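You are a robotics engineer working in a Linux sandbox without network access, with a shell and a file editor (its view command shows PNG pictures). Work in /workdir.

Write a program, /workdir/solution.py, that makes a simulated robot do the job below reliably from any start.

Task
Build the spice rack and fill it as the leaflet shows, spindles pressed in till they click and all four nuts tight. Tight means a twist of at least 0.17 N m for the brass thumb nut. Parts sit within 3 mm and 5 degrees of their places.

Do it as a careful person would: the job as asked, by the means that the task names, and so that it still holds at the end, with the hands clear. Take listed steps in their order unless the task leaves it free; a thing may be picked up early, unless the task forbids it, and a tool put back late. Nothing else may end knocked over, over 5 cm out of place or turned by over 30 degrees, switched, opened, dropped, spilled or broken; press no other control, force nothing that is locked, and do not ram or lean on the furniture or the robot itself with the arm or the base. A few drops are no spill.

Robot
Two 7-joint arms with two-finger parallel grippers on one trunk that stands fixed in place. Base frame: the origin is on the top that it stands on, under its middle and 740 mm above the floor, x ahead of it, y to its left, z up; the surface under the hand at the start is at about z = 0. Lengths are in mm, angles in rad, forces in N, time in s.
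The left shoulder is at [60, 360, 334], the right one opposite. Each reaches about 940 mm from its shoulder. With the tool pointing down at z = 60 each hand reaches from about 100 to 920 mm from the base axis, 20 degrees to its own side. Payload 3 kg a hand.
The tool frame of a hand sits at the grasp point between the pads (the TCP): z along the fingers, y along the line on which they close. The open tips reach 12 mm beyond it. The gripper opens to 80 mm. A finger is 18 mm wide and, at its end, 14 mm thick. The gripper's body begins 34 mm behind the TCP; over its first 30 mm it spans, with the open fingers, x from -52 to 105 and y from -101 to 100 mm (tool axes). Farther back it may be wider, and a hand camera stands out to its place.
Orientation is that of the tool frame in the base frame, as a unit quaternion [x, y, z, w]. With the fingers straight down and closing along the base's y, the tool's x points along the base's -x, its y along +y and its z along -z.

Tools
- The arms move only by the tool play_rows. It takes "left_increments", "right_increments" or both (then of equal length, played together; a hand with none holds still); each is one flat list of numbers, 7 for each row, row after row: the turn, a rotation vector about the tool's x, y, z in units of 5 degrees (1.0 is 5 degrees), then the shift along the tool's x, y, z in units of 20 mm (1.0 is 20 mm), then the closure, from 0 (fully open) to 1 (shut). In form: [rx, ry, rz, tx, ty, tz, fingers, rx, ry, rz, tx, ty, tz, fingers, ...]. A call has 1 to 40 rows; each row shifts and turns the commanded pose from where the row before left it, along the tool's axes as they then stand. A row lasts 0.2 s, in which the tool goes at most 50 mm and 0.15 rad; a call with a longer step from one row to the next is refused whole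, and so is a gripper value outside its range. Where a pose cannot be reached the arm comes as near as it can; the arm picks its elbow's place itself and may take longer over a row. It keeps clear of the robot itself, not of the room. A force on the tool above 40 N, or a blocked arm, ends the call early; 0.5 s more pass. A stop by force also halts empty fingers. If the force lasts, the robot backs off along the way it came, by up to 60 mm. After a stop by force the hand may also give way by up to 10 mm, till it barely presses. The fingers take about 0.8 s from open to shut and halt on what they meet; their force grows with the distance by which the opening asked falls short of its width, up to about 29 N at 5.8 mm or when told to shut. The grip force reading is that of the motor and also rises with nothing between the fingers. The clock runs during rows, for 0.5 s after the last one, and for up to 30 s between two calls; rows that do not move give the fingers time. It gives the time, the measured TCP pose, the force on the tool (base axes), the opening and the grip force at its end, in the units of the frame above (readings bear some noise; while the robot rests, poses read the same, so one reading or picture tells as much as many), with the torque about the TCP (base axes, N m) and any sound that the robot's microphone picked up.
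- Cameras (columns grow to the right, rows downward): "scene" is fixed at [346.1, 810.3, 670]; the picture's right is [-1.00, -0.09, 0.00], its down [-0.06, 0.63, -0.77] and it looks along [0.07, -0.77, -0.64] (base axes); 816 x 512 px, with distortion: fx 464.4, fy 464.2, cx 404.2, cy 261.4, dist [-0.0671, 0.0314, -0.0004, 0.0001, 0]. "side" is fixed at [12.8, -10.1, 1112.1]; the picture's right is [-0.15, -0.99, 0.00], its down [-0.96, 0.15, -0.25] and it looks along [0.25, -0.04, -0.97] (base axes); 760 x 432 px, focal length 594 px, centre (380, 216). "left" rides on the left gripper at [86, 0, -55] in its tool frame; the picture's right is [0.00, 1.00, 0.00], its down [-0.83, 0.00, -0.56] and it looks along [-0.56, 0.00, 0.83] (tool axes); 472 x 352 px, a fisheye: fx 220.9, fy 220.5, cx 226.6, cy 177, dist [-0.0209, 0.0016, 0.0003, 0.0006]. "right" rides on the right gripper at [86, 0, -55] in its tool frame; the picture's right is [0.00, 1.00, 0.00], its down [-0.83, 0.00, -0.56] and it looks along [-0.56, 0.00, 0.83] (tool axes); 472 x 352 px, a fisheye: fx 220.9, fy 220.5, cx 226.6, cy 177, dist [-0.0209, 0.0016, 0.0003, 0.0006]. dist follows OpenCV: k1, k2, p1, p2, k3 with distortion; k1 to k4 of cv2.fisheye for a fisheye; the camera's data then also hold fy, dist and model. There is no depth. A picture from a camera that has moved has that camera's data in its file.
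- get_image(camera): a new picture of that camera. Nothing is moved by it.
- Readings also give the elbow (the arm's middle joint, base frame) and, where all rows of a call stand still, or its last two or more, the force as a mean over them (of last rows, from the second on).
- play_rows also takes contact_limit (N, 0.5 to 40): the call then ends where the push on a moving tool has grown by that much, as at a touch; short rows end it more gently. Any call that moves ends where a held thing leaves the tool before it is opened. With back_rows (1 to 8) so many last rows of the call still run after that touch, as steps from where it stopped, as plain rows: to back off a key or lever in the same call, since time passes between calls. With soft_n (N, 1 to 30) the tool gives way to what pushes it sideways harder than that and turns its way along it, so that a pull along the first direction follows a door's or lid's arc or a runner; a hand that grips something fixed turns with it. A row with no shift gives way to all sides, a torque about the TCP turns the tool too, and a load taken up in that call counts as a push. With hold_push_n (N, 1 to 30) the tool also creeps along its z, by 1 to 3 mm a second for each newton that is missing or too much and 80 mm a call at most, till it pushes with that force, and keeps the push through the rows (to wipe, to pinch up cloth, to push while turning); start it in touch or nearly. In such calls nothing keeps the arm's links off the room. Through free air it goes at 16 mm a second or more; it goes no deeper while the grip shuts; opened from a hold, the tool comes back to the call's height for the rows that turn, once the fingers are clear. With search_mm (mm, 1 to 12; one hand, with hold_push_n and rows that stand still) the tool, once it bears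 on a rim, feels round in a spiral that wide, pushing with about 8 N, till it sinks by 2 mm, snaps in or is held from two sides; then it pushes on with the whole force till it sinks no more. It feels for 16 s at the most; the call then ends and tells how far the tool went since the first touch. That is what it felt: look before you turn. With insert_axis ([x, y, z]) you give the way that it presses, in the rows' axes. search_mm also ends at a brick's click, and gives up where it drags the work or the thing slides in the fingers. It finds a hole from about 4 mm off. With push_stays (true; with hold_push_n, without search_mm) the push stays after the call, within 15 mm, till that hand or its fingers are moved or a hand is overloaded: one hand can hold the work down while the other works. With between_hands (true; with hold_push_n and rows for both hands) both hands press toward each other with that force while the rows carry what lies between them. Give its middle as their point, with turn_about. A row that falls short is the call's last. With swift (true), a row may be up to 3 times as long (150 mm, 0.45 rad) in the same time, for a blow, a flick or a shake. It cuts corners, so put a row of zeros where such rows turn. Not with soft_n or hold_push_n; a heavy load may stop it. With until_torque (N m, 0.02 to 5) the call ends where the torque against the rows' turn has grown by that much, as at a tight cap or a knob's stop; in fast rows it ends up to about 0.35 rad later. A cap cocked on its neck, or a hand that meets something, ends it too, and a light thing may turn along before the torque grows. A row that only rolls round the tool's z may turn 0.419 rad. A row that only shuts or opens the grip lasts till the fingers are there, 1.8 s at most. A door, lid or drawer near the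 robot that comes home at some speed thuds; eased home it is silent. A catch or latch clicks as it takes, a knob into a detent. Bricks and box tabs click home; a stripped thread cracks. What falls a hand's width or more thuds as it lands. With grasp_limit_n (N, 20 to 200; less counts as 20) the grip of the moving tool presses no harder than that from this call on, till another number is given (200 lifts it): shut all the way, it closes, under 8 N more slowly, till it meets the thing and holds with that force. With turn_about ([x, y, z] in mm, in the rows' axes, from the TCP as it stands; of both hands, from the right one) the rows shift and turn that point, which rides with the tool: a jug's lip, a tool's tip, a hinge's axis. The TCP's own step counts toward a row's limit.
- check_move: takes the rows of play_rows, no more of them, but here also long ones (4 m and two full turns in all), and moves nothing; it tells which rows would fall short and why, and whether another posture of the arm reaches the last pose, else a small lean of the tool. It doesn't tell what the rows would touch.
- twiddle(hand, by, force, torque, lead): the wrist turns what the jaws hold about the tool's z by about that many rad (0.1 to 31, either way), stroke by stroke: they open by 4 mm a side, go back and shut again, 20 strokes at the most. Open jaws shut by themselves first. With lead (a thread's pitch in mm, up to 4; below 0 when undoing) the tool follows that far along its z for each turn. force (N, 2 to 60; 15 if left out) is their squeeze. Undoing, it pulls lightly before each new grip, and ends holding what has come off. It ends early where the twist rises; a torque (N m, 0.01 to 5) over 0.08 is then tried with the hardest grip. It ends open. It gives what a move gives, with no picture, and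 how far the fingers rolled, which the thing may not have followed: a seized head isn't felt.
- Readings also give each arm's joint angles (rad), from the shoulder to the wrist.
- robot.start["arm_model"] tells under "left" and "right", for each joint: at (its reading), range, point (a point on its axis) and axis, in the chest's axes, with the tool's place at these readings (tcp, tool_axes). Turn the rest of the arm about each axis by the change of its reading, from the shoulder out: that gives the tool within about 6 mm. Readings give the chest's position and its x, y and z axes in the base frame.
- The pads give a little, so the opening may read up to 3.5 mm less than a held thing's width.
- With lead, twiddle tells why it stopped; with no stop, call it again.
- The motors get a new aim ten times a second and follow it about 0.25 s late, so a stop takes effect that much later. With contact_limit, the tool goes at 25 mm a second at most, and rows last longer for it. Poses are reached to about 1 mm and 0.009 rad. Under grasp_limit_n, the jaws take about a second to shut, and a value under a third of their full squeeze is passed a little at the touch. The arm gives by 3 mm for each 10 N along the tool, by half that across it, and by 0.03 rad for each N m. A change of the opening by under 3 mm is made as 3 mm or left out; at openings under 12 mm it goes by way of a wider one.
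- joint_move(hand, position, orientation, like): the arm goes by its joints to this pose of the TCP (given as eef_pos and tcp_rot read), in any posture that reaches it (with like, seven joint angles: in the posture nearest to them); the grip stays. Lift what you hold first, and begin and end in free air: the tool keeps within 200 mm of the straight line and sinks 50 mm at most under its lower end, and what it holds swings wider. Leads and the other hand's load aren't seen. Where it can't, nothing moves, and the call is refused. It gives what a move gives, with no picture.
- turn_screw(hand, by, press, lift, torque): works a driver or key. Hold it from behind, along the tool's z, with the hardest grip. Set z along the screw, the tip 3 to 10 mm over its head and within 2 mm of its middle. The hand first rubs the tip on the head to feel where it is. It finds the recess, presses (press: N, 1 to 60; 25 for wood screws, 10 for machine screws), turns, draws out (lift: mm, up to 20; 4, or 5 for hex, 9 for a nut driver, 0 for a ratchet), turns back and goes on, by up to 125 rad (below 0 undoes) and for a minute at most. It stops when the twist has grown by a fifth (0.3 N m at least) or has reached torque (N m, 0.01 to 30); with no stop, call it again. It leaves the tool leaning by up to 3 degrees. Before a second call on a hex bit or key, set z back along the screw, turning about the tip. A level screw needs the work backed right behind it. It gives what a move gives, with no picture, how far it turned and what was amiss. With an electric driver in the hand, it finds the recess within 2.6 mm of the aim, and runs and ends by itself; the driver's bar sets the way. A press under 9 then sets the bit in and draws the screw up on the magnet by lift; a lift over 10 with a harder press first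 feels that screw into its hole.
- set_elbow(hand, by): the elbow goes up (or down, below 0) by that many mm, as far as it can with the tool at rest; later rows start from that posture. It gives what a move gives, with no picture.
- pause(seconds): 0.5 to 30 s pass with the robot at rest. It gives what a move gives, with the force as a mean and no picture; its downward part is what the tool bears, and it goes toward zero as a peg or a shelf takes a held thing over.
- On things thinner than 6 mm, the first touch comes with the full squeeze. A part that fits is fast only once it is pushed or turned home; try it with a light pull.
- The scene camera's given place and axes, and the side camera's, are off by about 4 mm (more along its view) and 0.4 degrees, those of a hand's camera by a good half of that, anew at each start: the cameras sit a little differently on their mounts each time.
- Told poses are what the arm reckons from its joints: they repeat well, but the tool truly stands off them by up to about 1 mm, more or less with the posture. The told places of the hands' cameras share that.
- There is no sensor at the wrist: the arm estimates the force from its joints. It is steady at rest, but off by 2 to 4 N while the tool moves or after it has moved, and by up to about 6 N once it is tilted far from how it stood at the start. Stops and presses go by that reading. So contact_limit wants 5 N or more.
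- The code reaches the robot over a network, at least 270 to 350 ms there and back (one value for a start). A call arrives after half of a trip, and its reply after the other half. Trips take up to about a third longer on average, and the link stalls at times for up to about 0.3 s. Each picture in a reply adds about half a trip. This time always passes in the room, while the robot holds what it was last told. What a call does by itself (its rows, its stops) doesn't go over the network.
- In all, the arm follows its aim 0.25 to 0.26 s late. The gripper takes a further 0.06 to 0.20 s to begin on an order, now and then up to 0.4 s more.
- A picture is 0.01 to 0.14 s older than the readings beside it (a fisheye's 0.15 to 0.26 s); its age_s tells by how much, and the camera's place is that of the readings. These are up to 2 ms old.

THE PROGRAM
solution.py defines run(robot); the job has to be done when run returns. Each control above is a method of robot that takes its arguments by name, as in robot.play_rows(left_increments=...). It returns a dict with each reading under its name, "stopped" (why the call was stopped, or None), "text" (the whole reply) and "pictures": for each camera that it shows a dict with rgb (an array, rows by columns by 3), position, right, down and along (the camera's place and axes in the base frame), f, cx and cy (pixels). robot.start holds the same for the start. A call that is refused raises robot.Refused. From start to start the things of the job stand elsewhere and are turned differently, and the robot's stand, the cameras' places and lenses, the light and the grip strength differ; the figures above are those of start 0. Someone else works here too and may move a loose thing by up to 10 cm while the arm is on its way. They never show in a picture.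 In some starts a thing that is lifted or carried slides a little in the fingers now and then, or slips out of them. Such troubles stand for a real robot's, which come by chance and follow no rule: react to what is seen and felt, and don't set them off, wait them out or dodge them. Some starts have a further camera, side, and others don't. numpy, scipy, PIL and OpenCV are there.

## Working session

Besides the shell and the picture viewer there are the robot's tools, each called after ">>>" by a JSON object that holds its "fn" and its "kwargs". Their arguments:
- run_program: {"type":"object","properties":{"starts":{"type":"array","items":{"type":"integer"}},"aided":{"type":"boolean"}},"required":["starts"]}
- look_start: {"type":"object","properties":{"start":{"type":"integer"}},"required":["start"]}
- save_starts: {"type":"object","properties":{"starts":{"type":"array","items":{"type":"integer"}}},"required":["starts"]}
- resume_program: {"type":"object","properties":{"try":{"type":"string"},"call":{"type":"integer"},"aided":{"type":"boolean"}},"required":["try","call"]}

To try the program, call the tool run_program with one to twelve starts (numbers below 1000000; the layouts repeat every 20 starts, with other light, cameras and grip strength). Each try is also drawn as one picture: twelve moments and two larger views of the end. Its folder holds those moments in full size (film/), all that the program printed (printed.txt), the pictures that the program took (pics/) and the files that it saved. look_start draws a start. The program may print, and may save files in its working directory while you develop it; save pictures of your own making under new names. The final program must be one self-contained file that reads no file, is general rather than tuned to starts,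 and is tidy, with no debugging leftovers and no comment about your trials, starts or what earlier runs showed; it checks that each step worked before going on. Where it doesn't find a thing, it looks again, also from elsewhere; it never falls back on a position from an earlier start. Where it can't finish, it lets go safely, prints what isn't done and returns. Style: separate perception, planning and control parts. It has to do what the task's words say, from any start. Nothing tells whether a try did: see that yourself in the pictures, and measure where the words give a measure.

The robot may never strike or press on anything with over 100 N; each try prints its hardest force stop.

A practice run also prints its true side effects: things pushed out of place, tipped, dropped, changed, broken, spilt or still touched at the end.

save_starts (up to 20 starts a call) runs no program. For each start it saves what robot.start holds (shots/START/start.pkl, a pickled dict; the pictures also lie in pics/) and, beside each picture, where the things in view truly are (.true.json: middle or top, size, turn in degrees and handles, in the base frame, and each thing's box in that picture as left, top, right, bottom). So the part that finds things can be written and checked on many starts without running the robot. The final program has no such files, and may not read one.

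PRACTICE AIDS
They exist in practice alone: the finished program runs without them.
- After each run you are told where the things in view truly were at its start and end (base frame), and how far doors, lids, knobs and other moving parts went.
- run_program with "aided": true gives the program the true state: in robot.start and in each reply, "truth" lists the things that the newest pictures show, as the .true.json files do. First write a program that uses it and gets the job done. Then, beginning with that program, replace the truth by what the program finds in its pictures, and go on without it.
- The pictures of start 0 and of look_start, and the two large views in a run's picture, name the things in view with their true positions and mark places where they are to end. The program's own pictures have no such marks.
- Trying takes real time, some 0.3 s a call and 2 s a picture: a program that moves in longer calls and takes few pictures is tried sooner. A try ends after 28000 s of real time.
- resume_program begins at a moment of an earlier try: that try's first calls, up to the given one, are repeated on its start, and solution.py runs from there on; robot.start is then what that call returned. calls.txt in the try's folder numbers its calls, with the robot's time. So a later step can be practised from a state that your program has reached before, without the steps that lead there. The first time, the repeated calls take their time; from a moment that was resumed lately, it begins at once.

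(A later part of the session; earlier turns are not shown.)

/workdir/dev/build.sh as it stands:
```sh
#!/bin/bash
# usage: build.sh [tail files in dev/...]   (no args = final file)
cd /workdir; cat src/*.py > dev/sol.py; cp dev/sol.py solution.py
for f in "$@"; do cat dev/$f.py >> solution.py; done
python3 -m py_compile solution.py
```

View /workdir/dev/o.png

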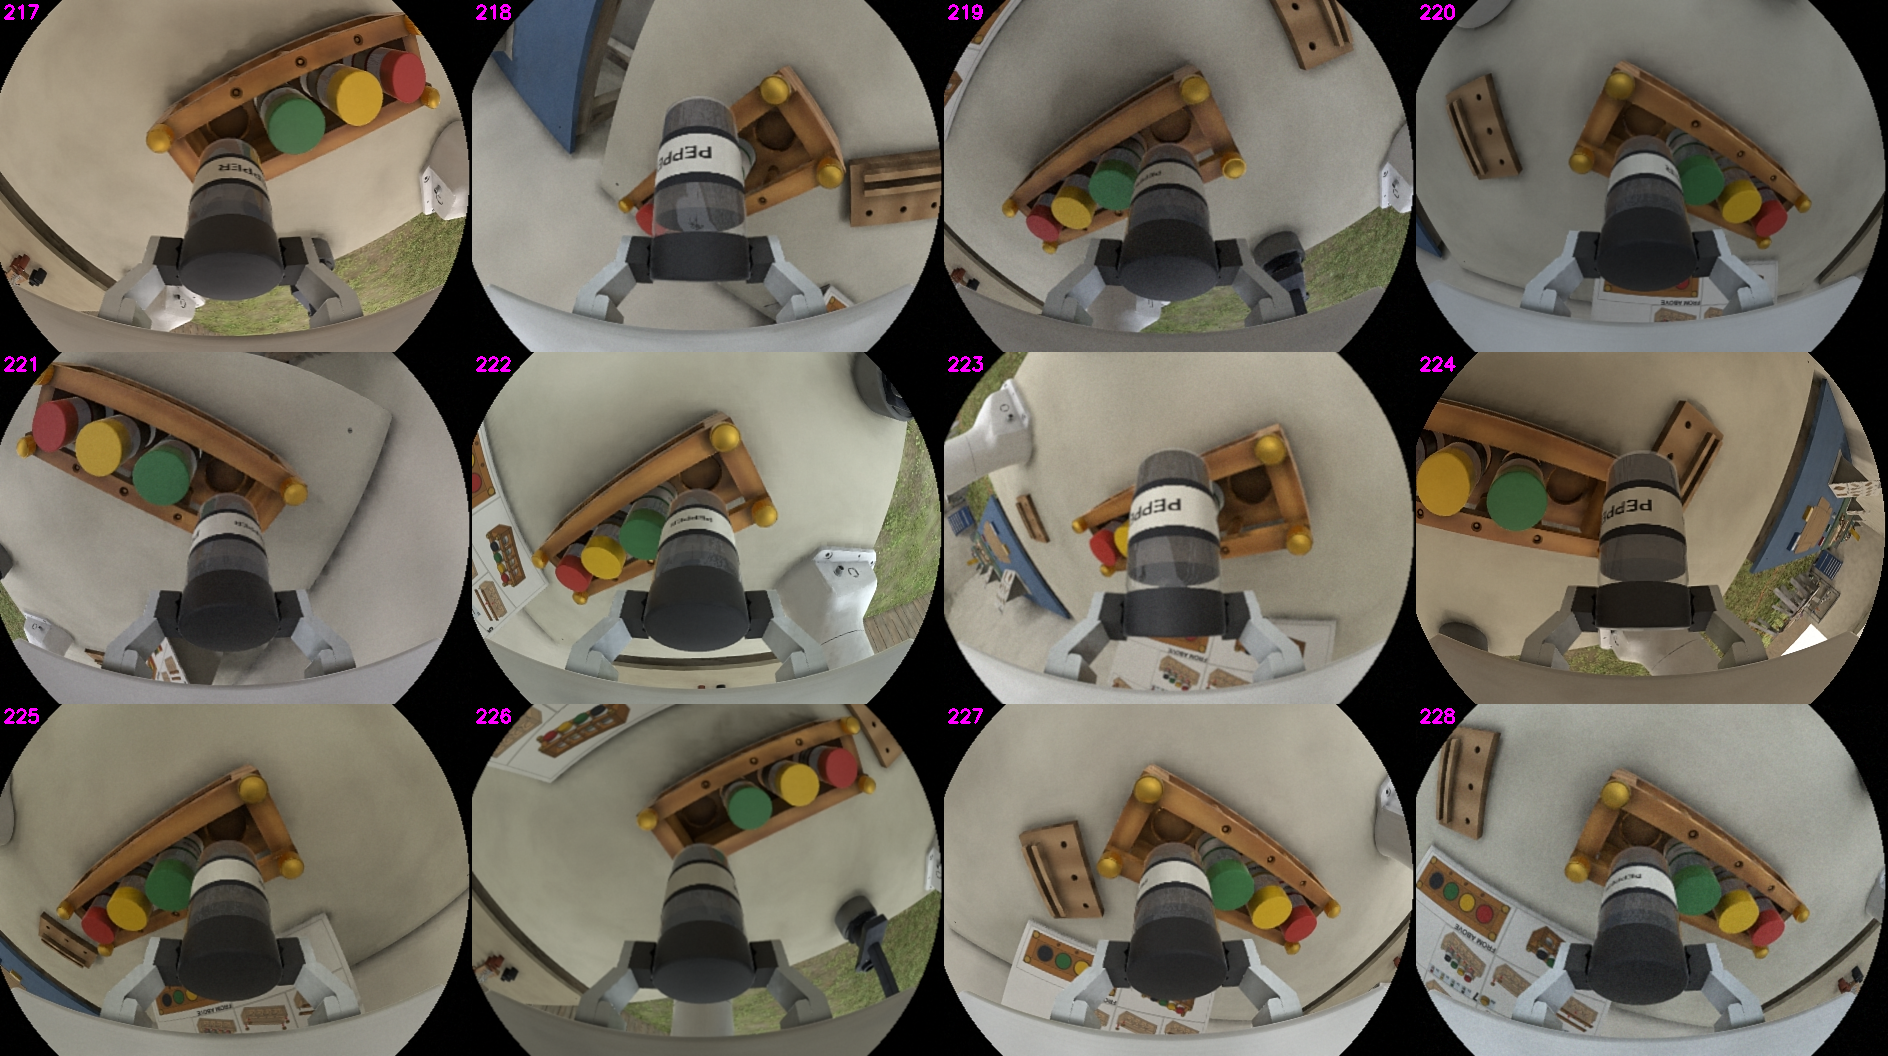

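View /workdir/runs/052_start226/film.png

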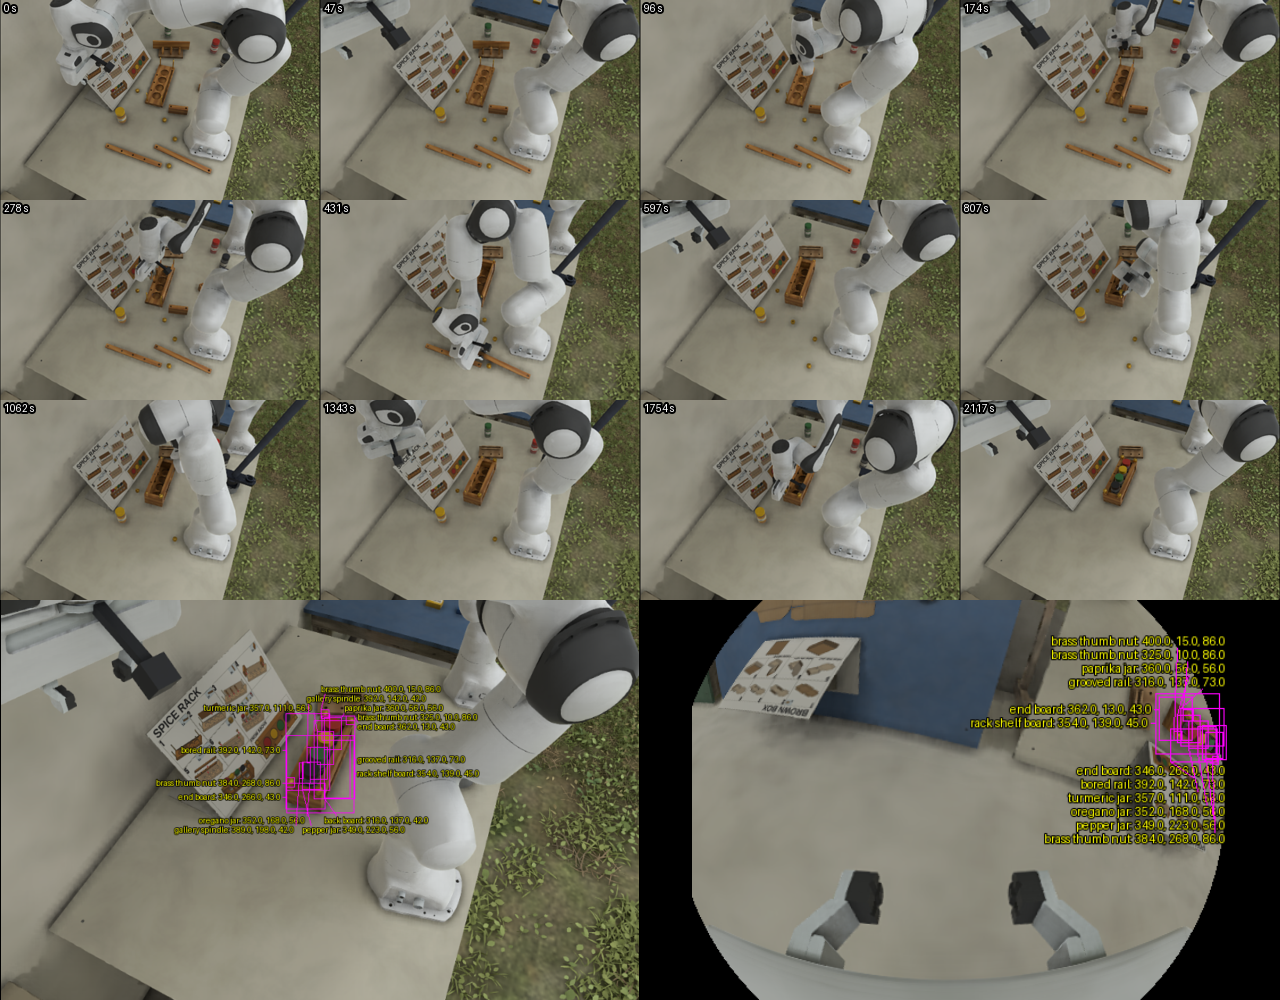

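```bash
cd /workdir/dev; python3 - <<'E'
import pickle,glob,re
for f in sorted(glob.glob('/workdir/runs/0[345]*/notes.txt')):
    L=open(f).read().splitlines()
    for i,l in enumerate(L):
        if re.search(r'force|40 N',l) and 'forceslide' not in l:
            prev=[x for x in L[:i] if ' by ' in x and 'cost' in x][-1:]
            print(f[14:-10],'|',(prev or [''])[0][:40],'|',L[i-1][:50],'|',l[:130])
E
sed -n 1,60p devlog.py
```

```text
031_start107 | [618 1148s] spindle by right cost 7.0 st | [628 1169s]   TRUE shelf [0.1 0.  0.5] tilt 0 yaw  | [633 1180s]     play_rows: stopped in row 1 (right hand): the force on the tool passed its limit at 40 N (the readings are from af
031_start107 | [618 1148s] spindle by right cost 7.0 st | [633 1180s]     play_rows: stopped in row 1 (right | [633 1180s] SETBACK the right arm did not get there: stopped in row 1 (right hand): the force on the tool passed its limit at 40 N
031_start112 | [614 1185s] spindle by left cost 4.1 sta | [624 1209s]   TRUE shelf [-0.6  0.3  0.5] tilt 0 y | [628 1222s]     play_rows: stopped in row 1 (left hand): the force on the tool passed its limit at 40 N (the readings are from aft
031_start112 | [614 1185s] spindle by left cost 4.1 sta | [628 1222s]     play_rows: stopped in row 1 (left  | [628 1222s] SETBACK the left arm did not get there: stopped in row 1 (left hand): the force on the tool passed its limit at 40 N (
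031_start115 | [561 996s] spindle by right cost 3.1 sta | [570 1014s]   TRUE spindle [ 1.4 -0.7  0.5] tilt 9 | [573 1023s]     play_rows: stopped in row 5 (right hand): the force on the tool passed its limit at 40 N (the readings are from af
032_start100 | [507 1031s] spindle by right cost 2.6 st | [530 1077s]   down [-0.7 -0.5  1.3] | [531 1079s]     play_rows: heard: snap | stopped in row 7 (right hand): the force on the tool passed its limit at 40 N (the readin
032_start100 | [854 1699s] spindle by left cost 9.4 sta | [865 1724s]   TRUE spindle [0.8 0.5 0.5] tilt 90 | [868 1733s]     play_rows: stopped in row 3 (left hand): the force on the tool passed its limit at 40 N (the readings are from aft
032_start105 | [1168 2286s] spindle by right cost 7.1 s | [1176 2311s]   TRUE shelf [-0.4 -0.2  0.5] tilt 0  | [1181 2322s]     play_rows: stopped in row 1 (right hand): the force on the tool passed its limit at 42 N (the readings are from a
032_start105 | [1168 2286s] spindle by right cost 7.1 s | [1181 2322s]     play_rows: stopped in row 1 (righ | [1181 2322s] SETBACK the right arm did not get there: stopped in row 1 (right hand): the force on the tool passed its limit at 42 
032_start117 | [270 589s] spindle by left cost 5.6 stan | [280 612s]   TRUE spindle [0.1 0.1 0.5] tilt 90 | [282 620s]     play_rows: stopped in row 11 (left hand): the force on the tool passed its limit at 40 N (the readings are from aft
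033_start105 | [918 1878s] spindle by right cost 4.6 st | [924 1893s]   TRUE shelf [-0.6  0.5  0.5] tilt 0 y | [929 1904s]     play_rows: stopped in row 1 (right hand): the force on the tool passed its limit at 40 N (the readings are from af
033_start105 | [918 1878s] spindle by right cost 4.6 st | [929 1904s]     play_rows: stopped in row 1 (right | [929 1904s] SETBACK the right arm did not get there: stopped in row 1 (right hand): the force on the tool passed its limit at 40 N
033_start112 | [733 1532s] spindle by left cost 6.3 sta | [748 1572s]   grip 55.8 miss [-1.  -0.5  1.9] | [749 1573s]     play_rows: stopped in row 2 (left hand): the force on the tool passed its limit at 40 N (the readings are from aft
033_start112 | [733 1532s] spindle by left cost 6.3 sta | [749 1573s]     play_rows: stopped in row 2 (left  | [749 1573s] SETBACK the left arm did not get there: stopped in row 2 (left hand): the force on the tool passed its limit at 40 N (
034_start130 | [138 316s] spindle by right cost 1.0 sta | [157 356s]   down [ 0.9 -0.2  1.1] | [158 359s]     play_rows: heard: snap | stopped in row 7 (right hand): the force on the tool passed its limit at 40 N (the reading
036_start154 | [143 316s] spindle by left cost 0.1 stan | [168 369s]   down [-0.4 -0.1  0.9] | [169 371s]     play_rows: heard: snap | stopped in row 7 (left hand): the force on the tool passed its limit at 40 N (the readings
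038_start13 | [269 484s] spindle by right cost 3.5 sta | [293 528s]   load z -0.7 pitch 2.3 0.72>0.80 n172 | [296 537s]     play_rows: stopped in row 6 (right hand): the force on the tool passed its limit at 40 N (the readings are from aft
038_start4 | [70 146s] spindle by left cost 0.1 stanc | [93 189s]   down [ 0.  -0.5  0.8] | [94 191s]     play_rows: heard: snap | stopped in row 7 (left hand): the force on the tool passed its limit at 40 N (the readings 
039_start157 | [468 941s] grooved rail by left cost 0.2 | [488 981s]   pressed [0.1 0.  1.7] | [489 997s]     play_rows: the left tool went since the first touch: [0.4, 4.2, -4.8] | stopped in row 2 (left hand): the force on 
039_start157 | [660 1769s] nut by left cost 1.5 stance  | [691 1843s]   down [-0.6 -0.1 -2.7] | [692 1844s]     play_rows: stopped in row 1 (left hand): the force on the tool passed its limit at 40 N (the readings are from aft
039_start157 | [660 1769s] nut by left cost 1.5 stance  | [692 1844s]     play_rows: stopped in row 1 (left  | [692 1844s] SETBACK the left arm did not get there: stopped in row 1 (left hand): the force on the tool passed its limit at 40 N (
039_start163 | [83 184s] shelf by left cost 0.6 stance  | [99 219s]   load z -0.9 pitch 0.3 0.91>0.91 n240 | [102 228s]     play_rows: stopped in row 6 (left hand): the force on the tool passed its limit at 40 N (the readings are from afte
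050_start209 | [198 400s] back board by right cost 3.2  | [202 429s]   areas [(2, -10, 13892), (2, -10, 1415 | [205 439s]     play_rows: stopped in row 1 (right hand): the force on the tool passed its limit at 40 N (the readings are from aft
050_start209 | [198 400s] back board by right cost 3.2  | [205 439s]     play_rows: stopped in row 1 (right  | [205 439s] SETBACK the right arm did not get there: stopped in row 1 (right hand): the force on the tool passed its limit at 40 N 


class _Log:
    def __init__(s, robot):
        import time, pickle, glob
        s._r = robot; s.start = robot.start; s.Refused = robot.Refused; s.items = []; s.t0 = time.time(); s.n = 0; s.old = []; s.lines = []
        replay = globals().get('REPLAY')
        if replay:
            s.start, items = pickle.load(open(glob.glob(f'/workdir/runs/{replay[0]}/log.pkl')[0], 'rb')); s.old = items[:replay[1]]
        s.quiet = bool(s.old); s.out = open('notes.txt', 'w'); s.keep = open('log.stream', 'wb'); pickle.dump(s.start, s.keep)
    def __getattr__(s, name):
        import pickle
        def f(**k):
            s.n += 1
            try: r = getattr(s._r, name)(**k)
            except s._r.Refused as e:
                pickle.dump((name, k, str(e)), s.keep); note(f'REFUSED {name} {str(e)[:150]}', 3); raise
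            pickle.dump((name, k, r if name == 'get_image' else {a: b for a, b in r.items() if a != 'pictures'}), s.keep); s.keep.flush()
            s.time = r.get('time') or s.time
            if name == 'get_image': s.truth = r.get('truth') or []
            extra = [l for l in r['text'].split('\n') if l and not l.startswith(('time', 'left_', 'right_', 'chest', 'left joints', 'right joints', 'taken', 'truth', 'stops so far'))]
            if r.get('stopped') and r['stopped'] not in ' '.join(extra): extra.append('stopped: ' + r['stopped'])
            extra = [e for e in extra if 'by as much as was asked' not in e]
            if extra: note(f'    {name}: ' + ' | '.join(extra).replace('the twist at the wrist rose to the torque asked for','torque').replace('the commanded pose now lies on the row\'s line, as far along as the tool got','')[:400], 3)
            return r
        return f


_run = run
def run(robot):
    import time, pickle
    global note
    log = _Log(robot); log.time = 0
    def note(text, level=1):
        log.out.write(f'[{log.n} {log.time or 0:.0f}s] {text}\n'); log.out.flush()
        if level <= LEVEL: print(f'[{log.n}] {text}'[:110])
    states = open('states.stream', 'wb'); follow = Bench.follow_up; stock = Bench.take_stock
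    def keep(self, tag, views, target=None):
        pickle.dump((log.n, tag, len(views), self.things.index(target) if target else None, [(t.kind, t.place, t.support and t.support.kind, t.missing, t.fitted, t.fallen) for t in self.things],
                     [(v.lens.error, [(s.frame, s.half, s.is_round, s.colour) for s in v.load]) for v in views]), states); states.flush()
    def follow_up(self, views, target, point=None): keep(self, 'follow', views, target); r = follow(self, views, target, point); target and check(target, target.frame, np.eye(4)); return r
    def take_stock(self, views, w): stock(self, views, w); keep(self, 'stock', views)
    Bench.follow_up, Bench.take_stock = follow_up, take_stock
    NAMES = {'rack shelf board': 'shelf', 'gallery spindle': 'spindle', 'brass thumb nut': 'nut', 'paprika jar': 'red jar', 'turmeric jar': 'yellow jar', 'oregano jar': 'green jar', 'pepper jar': 'black jar'}
    def check(*a):
        try: check1(*a)
        except Exception as e: note(f'check failed {e!r}', 3)
    def check1(thing, frame, axes):
        kind = thing.kind
        if kind == 'holder': kind, frame = 'back board', frame @ shift(z=16)
        T = [t for t in log.truth if NAMES.get(t['name'], t['name']) == kind]
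        if T:
            mid = (frame @ shift(z=T[0]['size'][2] / 2))[:3, 3]; t = min(T, key=lambda t: np.linalg.norm(mid - t['centre']))
            d = (t['yaw'] + 90 * (kind == 'end board') - np.degrees(yaw_of(frame)) + 90) % 180 - 90
            if np.linalg.norm(mid - t['centre']) < 60: note(f'  TRUE {"held " if axes[2, 2] < 0.9 else ""}{kind} {np.round((t["centre"] - mid) @ axes[:3, :3], 1)} tilt {t["tilt"]}' + ('' if SHAPES[kind][0].is_round else f' yaw {d:.1f}'), 3)
    measure = Job.measure_load
    def measure_load(self, arm, views):
        check(arm.load, arm.tool @ arm.load.place, on_table(0, 0, np.arctan2(-arm.tool[0, 1], arm.tool[1, 1])) @ DOWN)
        pickle.dump((log.n, 'load', len(views), arm.load.kind, arm.load.place), states)
        return measure(self, arm, views)
```

```bash
cd /workdir; dev/build.sh devlog
```

```text
(no output)
```

>>> {"fn": "run_program", "kwargs": {"starts": [219,225,226,229,230,231,232,233,234,235,236,237]}}

```text
start 219: the program ran to its end; ended at 1848 s after 550 calls; force stops 1, the hardest at 40 N; side effects: none; picture: runs/053_start219/film.png
truly, at the start (base frame, mm): rack shelf board middle [324.0, 129.0, 45.0], turned -88.0 degrees; end board middle [211.0, 104.0, 25.0], turned 172.0 degrees; end board middle [466.0, 70.0, 25.0], turned 122.0 degrees; bored rail middle [367.0, 443.0, 5.0], turned -173.0 degrees; grooved rail middle [383.0, 625.0, 5.0], turned 178.0 degrees; back board middle [387.0, -190.0, 46.0], turned 0.0 degrees; paprika jar middle [191.0, -145.0, 46.0], turned -81.0 degrees; turmeric jar middle [463.0, 264.0, 46.0], turned -116.0 degrees; oregano jar middle [226.0, -280.0, 46.0], turned 126.0 degrees; pepper jar middle [505.0, -10.0, 46.0], turned -66.0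 degrees; gallery spindle middle [337.0, -143.0, 40.0], turned -90.0 degrees; gallery spindle middle [387.0, -142.0, 40.0], turned -90.0 degrees; gallery spindle middle [437.0, -142.0, 40.0], turned -90.0 degrees; brass thumb nut middle [341.0, 518.0, 9.0], turned -64.0 degrees; brass thumb nut middle [143.0, 431.0, 9.0], turned 129.0 degrees; brass thumb nut middle [406.0, 328.0, 9.0], turned 113.0 degrees
truly, at the end (base frame, mm): rack shelf board middle [325.0, 133.0, 45.0], turned -89.0 degrees; end board middle [327.0, 7.0, 43.0], turned -89.0 degrees; end board middle [324.0, 261.0, 43.0], turned -89.0 degrees; bored rail middle [288.0, 133.0, 73.0], turned 91.0 degrees; grooved rail middle [364.0, 134.0, 73.0], turned 91.0 degrees; back board middle [363.0, 134.0, 42.0], turned -89.0 degrees; paprika jar middle [324.0, 217.0, 56.0], turned -20.0 degrees; turmeric jar middle [325.0, 162.0, 56.0], turned -115.0 degrees; oregano jar middle [325.0, 105.0, 56.0], turned 171.0 degrees; pepper jar middle [326.0, 50.0, 56.0], turned -96.0 degrees; gallery spindle middle [288.0, 77.0, 42.0], turned -86.0 degrees; gallery spindle middle [287.0, 133.0, 42.0], turned -61.0 degrees; gallery spindle middle [287.0, 189.0, 42.0], turned -62.0 degrees; brass thumb nut middle [362.0, 261.0, 86.0], turned -65.0 degrees; brass thumb nut middle [289.0, 6.0, 86.0], turned -24.0 degrees; brass thumb nut middle [286.0, 260.0, 86.0], turned 51.0 degrees
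The rack is built and filled.
calls 550 sim 1848 real 1927 cpu 209

start 225: the program ran to its end; ended at 1951 s after 1035 calls; force stops 0; side effects: none; picture: runs/053_start225/film.png
truly, at the start (base frame, mm): rack shelf board middle [304.0, -175.0, 45.0], turned 91.0 degrees; end board middle [219.0, 65.0, 25.0], turned -4.0 degrees; end board middle [211.0, -658.0, 25.0], turned 65.0 degrees; bored rail middle [169.0, 200.0, 5.0], turned 2.0 degrees; grooved rail middle [463.0, 222.0, 5.0], turned -10.0 degrees; back board middle [365.0, -500.0, 46.0], turned 16.0 degrees; paprika jar middle [435.0, -293.0, 46.0], turned 48.0 degrees; turmeric jar middle [454.0, 82.0, 46.0], turned -27.0 degrees; oregano jar middle [196.0, -395.0, 46.0], turned -108.0 degrees; pepper jar middle [483.0, -92.0, 46.0], turned 116.0 degrees; gallery spindle middle [304.0, -467.0, 40.0], turned -74.0 degrees; gallery spindle middle [352.0, -454.0, 40.0], turned -74.0 degrees; gallery spindle middle [400.0, -440.0, 40.0], turned -74.0 degrees; brass thumb nut middle [326.0, 96.0, 9.0], turned 74.0 degrees; brass thumb nut middle [368.0, 42.0, 9.0], turned 121.0 degrees; brass thumb nut middle [64.0, 112.0, 9.0], turned 78.0 degrees
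truly, at the end (base frame, mm): rack shelf board middle [402.0, -58.0, 55.0], turned -16.0 degrees; end board middle [219.0, 65.0, 25.0], turned -4.0 degrees; end board middle [211.0, -658.0, 25.0], turned 65.0 degrees; bored rail middle [169.0, 200.0, 5.0], turned 2.0 degrees; grooved rail middle [463.0, 222.0, 5.0], turned -10.0 degrees; back board middle [393.0, -148.0, 5.0], turned 177.0 degrees; paprika jar middle [435.0, -293.0, 46.0], turned 48.0 degrees; turmeric jar middle [454.0, 82.0, 46.0], turned -27.0 degrees; oregano jar middle [196.0, -395.0, 46.0], turned -108.0 degrees; pepper jar middle [497.0, 7.0, 46.0], turned 118.0 degrees; gallery spindle middle [304.0, -467.0, 40.0], turned -74.0 degrees; gallery spindle middle [352.0, -454.0, 40.0], turned -74.0 degrees; gallery spindle middle [381.0, 162.0, 34.0], turned 139.0 degrees; brass thumb nut middle [326.0, 96.0, 9.0], turned 74.0 degrees; brass thumb nut middle [368.0, 42.0, 9.0], turned 121.0 degrees; brass thumb nut middle [64.0, 112.0, 9.0], turned 78.0 degrees
Stopped early: the spindle did not go in.
Not done: spindle, spindle, spindle, end board, end board, grooved rail, bored rail, nut, nut, nut, nut, red jar, yellow jar, green jar, black jar
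calls 1035 sim 1951 real 1640 cpu 217

start 226: the program ran to its end; ended at 1981 s after 575 calls; force stops 0; side effects: none; picture: runs/053_start226/film.png
truly, at the start (base frame, mm): rack shelf board middle [351.0, 148.0, 45.0], turned 98.0 degrees; end board middle [202.0, 270.0, 25.0], turned 106.0 degrees; end board middle [112.0, 62.0, 25.0], turned -44.0 degrees; bored rail middle [305.0, 568.0, 5.0], turned 4.0 degrees; grooved rail middle [95.0, 490.0, 5.0], turned 178.0 degrees; back board middle [406.0, -135.0, 46.0], turned 22.0 degrees; paprika jar middle [156.0, -236.0, 46.0], turned -146.0 degrees; turmeric jar middle [440.0, 426.0, 46.0], turned 176.0 degrees; oregano jar middle [479.0, -257.0, 46.0], turned -76.0 degrees; pepper jar middle [70.0, -135.0, 46.0], turned -69.0 degrees; gallery spindle middle [342.0, -109.0, 40.0], turned -68.0 degrees; gallery spindle middle [389.0, -91.0, 40.0], turned -68.0 degrees; gallery spindle middle [435.0, -72.0, 40.0], turned -68.0 degrees; brass thumb nut middle [160.0, 416.0, 9.0], turned 154.0 degrees; brass thumb nut middle [136.0, 546.0, 9.0], turned -29.0 degrees; brass thumb nut middle [452.0, 236.0, 9.0], turned -140.0 degrees
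truly, at the end (base frame, mm): rack shelf board middle [313.0, 138.0, 45.0], turned 94.0 degrees; end board middle [305.0, 265.0, 43.0], turned 94.0 degrees; end board middle [321.0, 11.0, 43.0], turned -86.0 degrees; bored rail middle [351.0, 140.0, 73.0], turned -86.0 degrees; grooved rail middle [275.0, 136.0, 73.0], turned 94.0 degrees; back board middle [275.0, 135.0, 42.0], turned -87.0 degrees; paprika jar middle [318.0, 53.0, 56.0], turned 142.0 degrees; turmeric jar middle [315.0, 109.0, 56.0], turned 120.0 degrees; oregano jar middle [311.0, 166.0, 56.0], turned 18.0 degrees; pepper jar middle [308.0, 222.0, 56.0], turned -50.0 degrees; gallery spindle middle [348.0, 196.0, 42.0], turned -41.0 degrees; gallery spindle middle [351.0, 140.0, 42.0], turned -56.0 degrees; gallery spindle middle [355.0, 84.0, 42.0], turned -53.0 degrees; brass thumb nut middle [359.0, 13.0, 86.0], turned 53.0 degrees; brass thumb nut middle [283.0, 9.0, 86.0], turned -137.0 degrees; brass thumb nut middle [343.0, 267.0, 86.0], turned 41.0 degrees
The rack is built and filled.
calls 575 sim 1981 real 2141 cpu 297

start 229: the program ran to its end; ended at 1775 s after 531 calls; force stops 0; side effects: none; picture: runs/053_start229/film.png
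truly, at the start (base frame, mm): rack shelf board middle [279.0, -217.0, 45.0], turned -84.0 degrees; end board middle [420.0, -272.0, 25.0], turned -71.0 degrees; end board middle [407.0, -405.0, 25.0], turned 160.0 degrees; bored rail middle [291.0, 142.0, 5.0], turned -12.0 degrees; grooved rail middle [410.0, 270.0, 5.0], turned 174.0 degrees; back board middle [297.0, -568.0, 46.0], turned -10.0 degrees; paprika jar middle [122.0, -681.0, 46.0], turned -152.0 degrees; turmeric jar middle [221.0, -16.0, 46.0], turned -37.0 degrees; oregano jar middle [91.0, -507.0, 46.0], turned 34.0 degrees; pepper jar middle [289.0, -430.0, 46.0], turned 149.0 degrees; gallery spindle middle [256.0, -512.0, 40.0], turned -100.0 degrees; gallery spindle middle [306.0, -521.0, 40.0], turned -100.0 degrees; gallery spindle middle [355.0, -530.0, 40.0], turned -100.0 degrees; brass thumb nut middle [145.0, -123.0, 9.0], turned 28.0 degrees; brass thumb nut middle [509.0, -7.0, 9.0], turned 35.0 degrees; brass thumb nut middle [55.0, 98.0, 9.0], turned -72.0 degrees
truly, at the end (base frame, mm): rack shelf board middle [329.0, -70.0, 45.0], turned -105.0 degrees; end board middle [296.0, -193.0, 43.0], turned -105.0 degrees; end board middle [362.0, 52.0, 43.0], turned -105.0 degrees; bored rail middle [293.0, -61.0, 73.0], turned -105.0 degrees; grooved rail middle [366.0, -81.0, 73.0], turned -105.0 degrees; back board middle [366.0, -80.0, 42.0], turned 75.0 degrees; paprika jar middle [352.0, 10.0, 56.0], turned -168.0 degrees; turmeric jar middle [337.0, -44.0, 56.0], turned -37.0 degrees; oregano jar middle [322.0, -98.0, 56.0], turned 49.0 degrees; pepper jar middle [308.0, -152.0, 56.0], turned -15.0 degrees; gallery spindle middle [278.0, -114.0, 42.0], turned -58.0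 degrees; gallery spindle middle [293.0, -60.0, 42.0], turned -44.0 degrees; gallery spindle middle [307.0, -6.0, 42.0], turned 59.0 degrees; brass thumb nut middle [333.0, -203.0, 86.0], turned 6.0 degrees; brass thumb nut middle [399.0, 42.0, 86.0], turned 112.0 degrees; brass thumb nut middle [326.0, 62.0, 86.0], turned -115.0 degrees
The rack is built and filled.
calls 531 sim 1775 real 1812 cpu 195

start 230: the program ran to its end; ended at 1836 s after 572 calls; force stops 1, the hardest at 40 N; side effects: none; picture: runs/053_start230/film.png
truly, at the start (base frame, mm): rack shelf board middle [244.0, -202.0, 45.0], turned 169.0 degrees; end board middle [339.0, -61.0, 25.0], turned -95.0 degrees; end board middle [401.0, -347.0, 25.0], turned 92.0 degrees; bored rail middle [492.0, 29.0, 5.0], turned -92.0 degrees; grooved rail middle [394.0, 120.0, 5.0], turned 81.0 degrees; back board middle [408.0, -490.0, 46.0], turned 0.0 degrees; paprika jar middle [344.0, -657.0, 46.0], turned 138.0 degrees; turmeric jar middle [361.0, 337.0, 46.0], turned -4.0 degrees; oregano jar middle [198.0, -405.0, 46.0], turned 152.0 degrees; pepper jar middle [184.0, -547.0, 46.0], turned 105.0 degrees; gallery spindle middle [358.0, -442.0, 40.0], turned -90.0 degrees; gallery spindle middle [408.0, -442.0, 40.0], turned -90.0 degrees; gallery spindle middle [458.0, -442.0, 40.0], turned -90.0 degrees; brass thumb nut middle [162.0, -7.0, 9.0], turned 60.0 degrees; brass thumb nut middle [219.0, 1.0, 9.0], turned -15.0 degrees; brass thumb nut middle [220.0, 90.0, 9.0], turned -18.0 degrees
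truly, at the end (base frame, mm): rack shelf board middle [329.0, -177.0, 45.0], turned 147.0 degrees; end board middle [222.0, -109.0, 43.0], turned -33.0 degrees; end board middle [436.0, -246.0, 43.0], turned -33.0 degrees; bored rail middle [350.0, -146.0, 73.0], turned -33.0 degrees; grooved rail middle [308.0, -209.0, 73.0], turned -33.0 degrees; back board middle [308.0, -209.0, 42.0], turned -33.0 degrees; paprika jar middle [399.0, -222.0, 56.0], turned 90.0 degrees; turmeric jar middle [352.0, -192.0, 56.0], turned -51.0 degrees; oregano jar middle [305.0, -162.0, 56.0], turned 74.0 degrees; pepper jar middle [258.0, -132.0, 56.0], turned -93.0 degrees; gallery spindle middle [302.0, -115.0, 42.0], turned -34.0 degrees; gallery spindle middle [349.0, -145.0, 42.0], turned -50.0 degrees; gallery spindle middle [396.0, -176.0, 42.0], turned -77.0 degrees; brass thumb nut middle [456.0, -214.0, 86.0], turned 36.0 degrees; brass thumb nut middle [201.0, -141.0, 86.0], turned -39.0 degrees; brass thumb nut middle [415.0, -278.0, 86.0], turned -98.0 degrees
The rack is built and filled.
calls 572 sim 1836 real 2000 cpu 246

start 231: the program ran to its end; ended at 1903 s after 548 calls; force stops 0; side effects: none; picture: runs/053_start231/film.png
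truly, at the start (base frame, mm): rack shelf board middle [187.0, 107.0, 45.0], turned -6.0 degrees; end board middle [226.0, 303.0, 25.0], turned 103.0 degrees; end board middle [374.0, -78.0, 25.0], turned 112.0 degrees; bored rail middle [475.0, 397.0, 5.0], turned 3.0 degrees; grooved rail middle [345.0, 503.0, 5.0], turned -23.0 degrees; back board middle [358.0, -224.0, 46.0], turned -12.0 degrees; paprika jar middle [221.0, -19.0, 46.0], turned 47.0 degrees; turmeric jar middle [327.0, 298.0, 46.0], turned -154.0 degrees; oregano jar middle [193.0, -337.0, 46.0], turned -147.0 degrees; pepper jar middle [197.0, -218.0, 46.0], turned -155.0 degrees; gallery spindle middle [319.0, -167.0, 40.0], turned -102.0 degrees; gallery spindle middle [368.0, -177.0, 40.0], turned -102.0 degrees; gallery spindle middle [417.0, -187.0, 40.0], turned -102.0 degrees; brass thumb nut middle [194.0, 364.0, 9.0], turned -47.0 degrees; brass thumb nut middle [522.0, 456.0, 9.0], turned -61.0 degrees; brass thumb nut middle [281.0, 377.0, 9.0], turned 173.0 degrees
truly, at the end (base frame, mm): rack shelf board middle [268.0, 65.0, 45.0], turned -74.0 degrees; end board middle [233.0, 187.0, 43.0], turned -74.0 degrees; end board middle [303.0, -56.0, 43.0], turned 106.0 degrees; bored rail middle [232.0, 55.0, 73.0], turned -74.0 degrees; grooved rail middle [305.0, 76.0, 73.0], turned -74.0 degrees; back board middle [304.0, 76.0, 42.0], turned 106.0 degrees; paprika jar middle [244.0, 146.0, 56.0], turned 62.0 degrees; turmeric jar middle [260.0, 92.0, 56.0], turned -123.0 degrees; oregano jar middle [275.0, 39.0, 56.0], turned -161.0 degrees; pepper jar middle [291.0, -16.0, 56.0], turned -94.0 degrees; gallery spindle middle [247.0, 1.0, 42.0], turned -119.0 degrees; gallery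 spindle middle [231.0, 55.0, 42.0], turned -45.0 degrees; gallery spindle middle [216.0, 109.0, 42.0], turned 15.0 degrees; brass thumb nut middle [340.0, -46.0, 86.0], turned -52.0 degrees; brass thumb nut middle [196.0, 177.0, 86.0], turned 147.0 degrees; brass thumb nut middle [269.0, 198.0, 86.0], turned 156.0 degrees
The rack is built and filled.
calls 548 sim 1903 real 1955 cpu 238

start 232: the program ran to its end; ended at 1988 s after 569 calls; force stops 1, the hardest at 40 N; side effects: none; picture: runs/053_start232/film.png
truly, at the start (base frame, mm): rack shelf board middle [288.0, 40.0, 45.0], turned -90.0 degrees; end board middle [285.0, 238.0, 25.0], turned -117.0 degrees; end board middle [420.0, -11.0, 25.0], turned -97.0 degrees; bored rail middle [340.0, 399.0, 5.0], turned -2.0 degrees; grooved rail middle [337.0, 510.0, 5.0], turned -17.0 degrees; back board middle [379.0, -265.0, 46.0], turned 33.0 degrees; paprika jar middle [211.0, -249.0, 46.0], turned -89.0 degrees; turmeric jar middle [121.0, 91.0, 46.0], turned -156.0 degrees; oregano jar middle [193.0, -418.0, 46.0], turned -134.0 degrees; pepper jar middle [433.0, 103.0, 46.0], turned -3.0 degrees; gallery spindle middle [311.0, -252.0, 40.0], turned -57.0 degrees; gallery spindle middle [353.0, -225.0, 40.0], turned -57.0 degrees; gallery spindle middle [395.0, -197.0, 40.0], turned -57.0 degrees; brass thumb nut middle [395.0, 180.0, 9.0], turned -48.0 degrees; brass thumb nut middle [78.0, 229.0, 9.0], turned -154.0 degrees; brass thumb nut middle [281.0, 344.0, 9.0], turned 15.0 degrees
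truly, at the end (base frame, mm): rack shelf board middle [278.0, 53.0, 45.0], turned -98.0 degrees; end board middle [261.0, -73.0, 43.0], turned 82.0 degrees; end board middle [294.0, 178.0, 43.0], turned 82.0 degrees; bored rail middle [240.0, 58.0, 73.0], turned -98.0 degrees; grooved rail middle [315.0, 48.0, 73.0], turned -98.0 degrees; back board middle [315.0, 48.0, 42.0], turned -98.0 degrees; paprika jar middle [289.0, 137.0, 56.0], turned -172.0 degrees; turmeric jar middle [281.0, 81.0, 56.0], turned -163.0 degrees; oregano jar middle [274.0, 26.0, 56.0], turned 159.0 degrees; pepper jar middle [267.0, -31.0, 56.0], turned -71.0 degrees; gallery spindle middle [233.0, 3.0, 42.0], turned -158.0 degrees; gallery spindle middle [240.0, 58.0, 42.0], turned -68.0 degrees; gallery spindle middle [248.0, 114.0, 42.0], turned 25.0 degrees; brass thumb nut middle [223.0, -68.0, 86.0], turned -129.0 degrees; brass thumb nut middle [299.0, -78.0, 86.0], turned -109.0 degrees; brass thumb nut middle [332.0, 174.0, 86.0], turned 30.0 degrees
The rack is built and filled.
calls 569 sim 1988 real 2035 cpu 272

start 233: the program ran to its end; ended at 2105 s after 679 calls; force stops 1, the hardest at 40 N; side effects: none; picture: runs/053_start233/film.png
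truly, at the start (base frame, mm): rack shelf board middle [310.0, -141.0, 45.0], turned 162.0 degrees; end board middle [345.0, 13.0, 25.0], turned -159.0 degrees; end board middle [193.0, -333.0, 25.0], turned -17.0 degrees; bored rail middle [275.0, 210.0, 5.0], turned -4.0 degrees; grooved rail middle [418.0, 317.0, 5.0], turned -166.0 degrees; back board middle [452.0, -464.0, 46.0], turned 12.0 degrees; paprika jar middle [222.0, -640.0, 46.0], turned -38.0 degrees; turmeric jar middle [473.0, 41.0, 46.0], turned -22.0 degrees; oregano jar middle [228.0, -431.0, 46.0], turned -14.0 degrees; pepper jar middle [376.0, -322.0, 46.0], turned 114.0 degrees; gallery spindle middle [393.0, -427.0, 40.0], turned -78.0 degrees; gallery spindle middle [442.0, -417.0, 40.0], turned -78.0 degrees; gallery spindle middle [491.0, -407.0, 40.0], turned -78.0 degrees; brass thumb nut middle [270.0, 131.0, 9.0], turned -102.0 degrees; brass thumb nut middle [289.0, 73.0, 9.0], turned 81.0 degrees; brass thumb nut middle [202.0, 106.0, 9.0], turned -59.0 degrees
truly, at the end (base frame, mm): rack shelf board middle [306.0, -142.0, 45.0], turned 155.0 degrees; end board middle [191.0, -88.0, 43.0], turned 155.0 degrees; end board middle [422.0, -195.0, 43.0], turned -25.0 degrees; bored rail middle [322.0, -107.0, 73.0], turned -25.0 degrees; grooved rail middle [290.0, -176.0, 73.0], turned 155.0 degrees; back board middle [290.0, -177.0, 42.0], turned 155.0 degrees; paprika jar middle [382.0, -177.0, 56.0], turned 72.0 degrees; turmeric jar middle [332.0, -154.0, 56.0], turned -77.0 degrees; oregano jar middle [281.0, -131.0, 56.0], turned -41.0 degrees; pepper jar middle [230.0, -106.0, 56.0], turned 44.0 degrees; gallery spindle middle [271.0, -84.0, 42.0], turned -8.0 degrees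; gallery spindle middle [322.0, -107.0, 42.0], turned -156.0 degrees; gallery spindle middle [373.0, -131.0, 42.0], turned 32.0 degrees; brass thumb nut middle [175.0, -123.0, 86.0], turned -171.0 degrees; brass thumb nut middle [207.0, -54.0, 86.0], turned 88.0 degrees; brass thumb nut middle [405.0, -230.0, 86.0], turned -99.0 degrees
The rack is built and filled.
calls 679 sim 2105 real 1959 cpu 221

start 234: the program ran to its end; ended at 2273 s after 723 calls; force stops 0; side effects: none; picture: runs/053_start234/film.png
truly, at the start (base frame, mm): rack shelf board middle [287.0, 133.0, 45.0], turned -88.0 degrees; end board middle [224.0, 382.0, 25.0], turned 151.0 degrees; end board middle [95.0, -144.0, 25.0], turned -111.0 degrees; bored rail middle [461.0, 464.0, 5.0], turned 8.0 degrees; grooved rail middle [201.0, 575.0, 5.0], turned -173.0 degrees; back board middle [415.0, -176.0, 46.0], turned -6.0 degrees; paprika jar middle [320.0, -268.0, 46.0], turned -124.0 degrees; turmeric jar middle [381.0, 93.0, 46.0], turned -168.0 degrees; oregano jar middle [184.0, -276.0, 46.0], turned 50.0 degrees; pepper jar middle [121.0, 112.0, 46.0], turned -1.0 degrees; gallery spindle middle [370.0, -123.0, 40.0], turned -96.0 degrees; gallery spindle middle [419.0, -128.0, 40.0], turned -96.0 degrees; gallery spindle middle [469.0, -133.0, 40.0], turned -96.0 degrees; brass thumb nut middle [326.0, 397.0, 9.0], turned 79.0 degrees; brass thumb nut middle [174.0, 70.0, 9.0], turned -130.0 degrees; brass thumb nut middle [430.0, 260.0, 9.0], turned 16.0 degrees
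truly, at the end (base frame, mm): rack shelf board middle [282.0, 81.0, 45.0], turned -92.0 degrees; end board middle [286.0, 208.0, 43.0], turned -92.0 degrees; end board middle [278.0, -46.0, 43.0], turned -92.0 degrees; bored rail middle [244.0, 82.0, 73.0], turned 88.0 degrees; grooved rail middle [320.0, 80.0, 73.0], turned 88.0 degrees; back board middle [320.0, 80.0, 42.0], turned -92.0 degrees; paprika jar middle [286.0, 165.0, 56.0], turned 118.0 degrees; turmeric jar middle [283.0, 109.0, 56.0], turned 175.0 degrees; oregano jar middle [281.0, 54.0, 56.0], turned 2.0 degrees; pepper jar middle [280.0, -4.0, 56.0], turned -33.0 degrees; gallery spindle middle [242.0, 26.0, 42.0], turned -79.0 degrees; gallery spindle middle [244.0, 82.0, 42.0], turned -62.0 degrees; gallery spindle middle [246.0, 138.0, 42.0], turned -60.0 degrees; brass thumb nut middle [240.0, -45.0, 86.0], turned 159.0 degrees; brass thumb nut middle [316.0, -47.0, 86.0], turned -56.0 degrees; brass thumb nut middle [248.0, 209.0, 86.0], turned -22.0 degrees
The rack is built and filled.
calls 723 sim 2273 real 2197 cpu 274

start 235: the program ran to its end; ended at 1986 s after 585 calls; force stops 0; side effects: none; picture: runs/053_start235/film.png
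truly, at the start (base frame, mm): rack shelf board middle [314.0, 48.0, 45.0], turned -85.0 degrees; end board middle [168.0, 78.0, 25.0], turned -127.0 degrees; end board middle [415.0, -437.0, 25.0], turned 33.0 degrees; bored rail middle [314.0, 359.0, 5.0], turned 1.0 degrees; grooved rail middle [355.0, 424.0, 5.0], turned -170.0 degrees; back board middle [274.0, -297.0, 46.0], turned -21.0 degrees; paprika jar middle [472.0, -56.0, 46.0], turned 30.0 degrees; turmeric jar middle [467.0, 37.0, 46.0], turned -3.0 degrees; oregano jar middle [149.0, -43.0, 46.0], turned 149.0 degrees; pepper jar middle [286.0, -437.0, 46.0], turned 171.0 degrees; gallery spindle middle [244.0, -234.0, 40.0], turned -111.0 degrees; gallery spindle middle [291.0, -252.0, 40.0], turned -111.0 degrees; gallery spindle middle [338.0, -270.0, 40.0], turned -111.0 degrees; brass thumb nut middle [331.0, 285.0, 9.0], turned -131.0 degrees; brass thumb nut middle [475.0, 311.0, 9.0], turned -37.0 degrees; brass thumb nut middle [399.0, 305.0, 9.0], turned 170.0 degrees
truly, at the end (base frame, mm): rack shelf board middle [310.0, 40.0, 45.0], turned -88.0 degrees; end board middle [305.0, 167.0, 43.0], turned -88.0 degrees; end board middle [315.0, -86.0, 43.0], turned 92.0 degrees; bored rail middle [272.0, 39.0, 73.0], turned 92.0 degrees; grooved rail middle [348.0, 42.0, 73.0], turned 92.0 degrees; back board middle [349.0, 42.0, 42.0], turned 92.0 degrees; paprika jar middle [307.0, 124.0, 56.0], turned -44.0 degrees; turmeric jar middle [309.0, 69.0, 56.0], turned 44.0 degrees; oregano jar middle [312.0, 12.0, 56.0], turned 152.0 degrees; pepper jar middle [314.0, -43.0, 56.0], turned 8.0 degrees; gallery spindle middle [272.0, 39.0, 42.0], turned -100.0 degrees; gallery spindle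 middle [270.0, 95.0, 42.0], turned 92.0 degrees; gallery spindle middle [275.0, -17.0, 42.0], turned 173.0 degrees; brass thumb nut middle [268.0, 166.0, 86.0], turned -154.0 degrees; brass thumb nut middle [277.0, -88.0, 86.0], turned -130.0 degrees; brass thumb nut middle [343.0, 169.0, 86.0], turned -128.0 degrees
The rack is built and filled.
calls 585 sim 1986 real 2107 cpu 206

start 236: the program ran to its end; ended at 1937 s after 574 calls; force stops 0; side effects: none; picture: runs/053_start236/film.png
truly, at the start (base frame, mm): rack shelf board middle [189.0, -192.0, 45.0], turned 163.0 degrees; end board middle [325.0, 95.0, 25.0], turned 104.0 degrees; end board middle [359.0, -327.0, 25.0], turned 76.0 degrees; bored rail middle [446.0, 154.0, 5.0], turned -2.0 degrees; grooved rail middle [280.0, 271.0, 5.0], turned -148.0 degrees; back board middle [377.0, -499.0, 46.0], turned -24.0 degrees; paprika jar middle [283.0, -600.0, 46.0], turned -57.0 degrees; turmeric jar middle [458.0, -242.0, 46.0], turned -64.0 degrees; oregano jar middle [214.0, -490.0, 46.0], turned -4.0 degrees; pepper jar middle [393.0, -98.0, 46.0], turned 110.0 degrees; gallery spindle middle [350.0, -435.0, 40.0], turned -114.0 degrees; gallery spindle middle [396.0, -455.0, 40.0], turned -114.0 degrees; gallery spindle middle [442.0, -475.0, 40.0], turned -114.0 degrees; brass thumb nut middle [468.0, -101.0, 9.0], turned 81.0 degrees; brass thumb nut middle [276.0, -17.0, 9.0], turned 4.0 degrees; brass thumb nut middle [210.0, -67.0, 9.0], turned 175.0 degrees
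truly, at the end (base frame, mm): rack shelf board middle [362.0, -107.0, 45.0], turned 87.0 degrees; end board middle [368.0, 19.0, 43.0], turned 87.0 degrees; end board middle [356.0, -234.0, 43.0], turned 87.0 degrees; bored rail middle [399.0, -109.0, 73.0], turned 87.0 degrees; grooved rail middle [324.0, -106.0, 73.0], turned -93.0 degrees; back board middle [324.0, -106.0, 42.0], turned -93.0 degrees; paprika jar middle [357.0, -191.0, 56.0], turned 1.0 degrees; turmeric jar middle [360.0, -136.0, 56.0], turned -112.0 degrees; oregano jar middle [363.0, -80.0, 56.0], turned 68.0 degrees; pepper jar middle [366.0, -24.0, 56.0], turned 152.0 degrees; gallery spindle middle [402.0, -53.0, 42.0], turned -63.0 degrees; gallery spindle middle [400.0, -109.0, 42.0], turned -63.0 degrees; gallery spindle middle [397.0, -165.0, 42.0], turned -63.0 degrees; brass thumb nut middle [406.0, 18.0, 86.0], turned 109.0 degrees; brass thumb nut middle [393.0, -236.0, 86.0], turned 64.0 degrees; brass thumb nut middle [318.0, -232.0, 86.0], turned 129.0 degrees
The rack is built and filled.
calls 574 sim 1937 real 1862 cpu 187

start 237: the program ran to its end; ended at 1774 s after 542 calls; force stops 0; side effects: none; picture: runs/053_start237/film.png
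truly, at the start (base frame, mm): rack shelf board middle [364.0, -205.0, 45.0], turned 19.0 degrees; end board middle [190.0, 137.0, 25.0], turned 162.0 degrees; end board middle [344.0, -344.0, 25.0], turned -79.0 degrees; bored rail middle [421.0, 97.0, 5.0], turned -176.0 degrees; grooved rail middle [415.0, 237.0, 5.0], turned -3.0 degrees; back board middle [354.0, -504.0, 46.0], turned 5.0 degrees; paprika jar middle [99.0, -182.0, 46.0], turned 18.0 degrees; turmeric jar middle [282.0, -37.0, 46.0], turned 14.0 degrees; oregano jar middle [352.0, -619.0, 46.0], turned 164.0 degrees; pepper jar middle [448.0, -374.0, 46.0], turned 28.0 degrees; gallery spindle middle [300.0, -460.0, 40.0], turned -85.0 degrees; gallery spindle middle [350.0, -456.0, 40.0], turned -85.0 degrees; gallery spindle middle [400.0, -452.0, 40.0], turned -85.0 degrees; brass thumb nut middle [157.0, -13.0, 9.0], turned 47.0 degrees; brass thumb nut middle [395.0, 331.0, 9.0], turned 135.0 degrees; brass thumb nut middle [449.0, -3.0, 9.0], turned -101.0 degrees
truly, at the end (base frame, mm): rack shelf board middle [302.0, -105.0, 45.0], turned 91.0 degrees; end board middle [300.0, 22.0, 43.0], turned 91.0 degrees; end board middle [304.0, -232.0, 43.0], turned -89.0 degrees; bored rail middle [340.0, -105.0, 73.0], turned 91.0 degrees; grooved rail middle [264.0, -106.0, 73.0], turned 91.0 degrees; back board middle [264.0, -106.0, 42.0], turned 91.0 degrees; paprika jar middle [303.0, -189.0, 56.0], turned -26.0 degrees; turmeric jar middle [302.0, -133.0, 56.0], turned 15.0 degrees; oregano jar middle [301.0, -78.0, 56.0], turned -106.0 degrees; pepper jar middle [301.0, -22.0, 56.0], turned 105.0 degrees; gallery spindle middle [339.0, -49.0, 42.0], turned 108.0 degrees; gallery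 spindle middle [340.0, -105.0, 42.0], turned -57.0 degrees; gallery spindle middle [341.0, -161.0, 42.0], turned -60.0 degrees; brass thumb nut middle [262.0, 21.0, 86.0], turned 4.0 degrees; brass thumb nut middle [342.0, -232.0, 86.0], turned -21.0 degrees; brass thumb nut middle [266.0, -233.0, 86.0], turned 123.0 degrees
The rack is built and filled.
calls 542 sim 1774 real 1795 cpu 170
```

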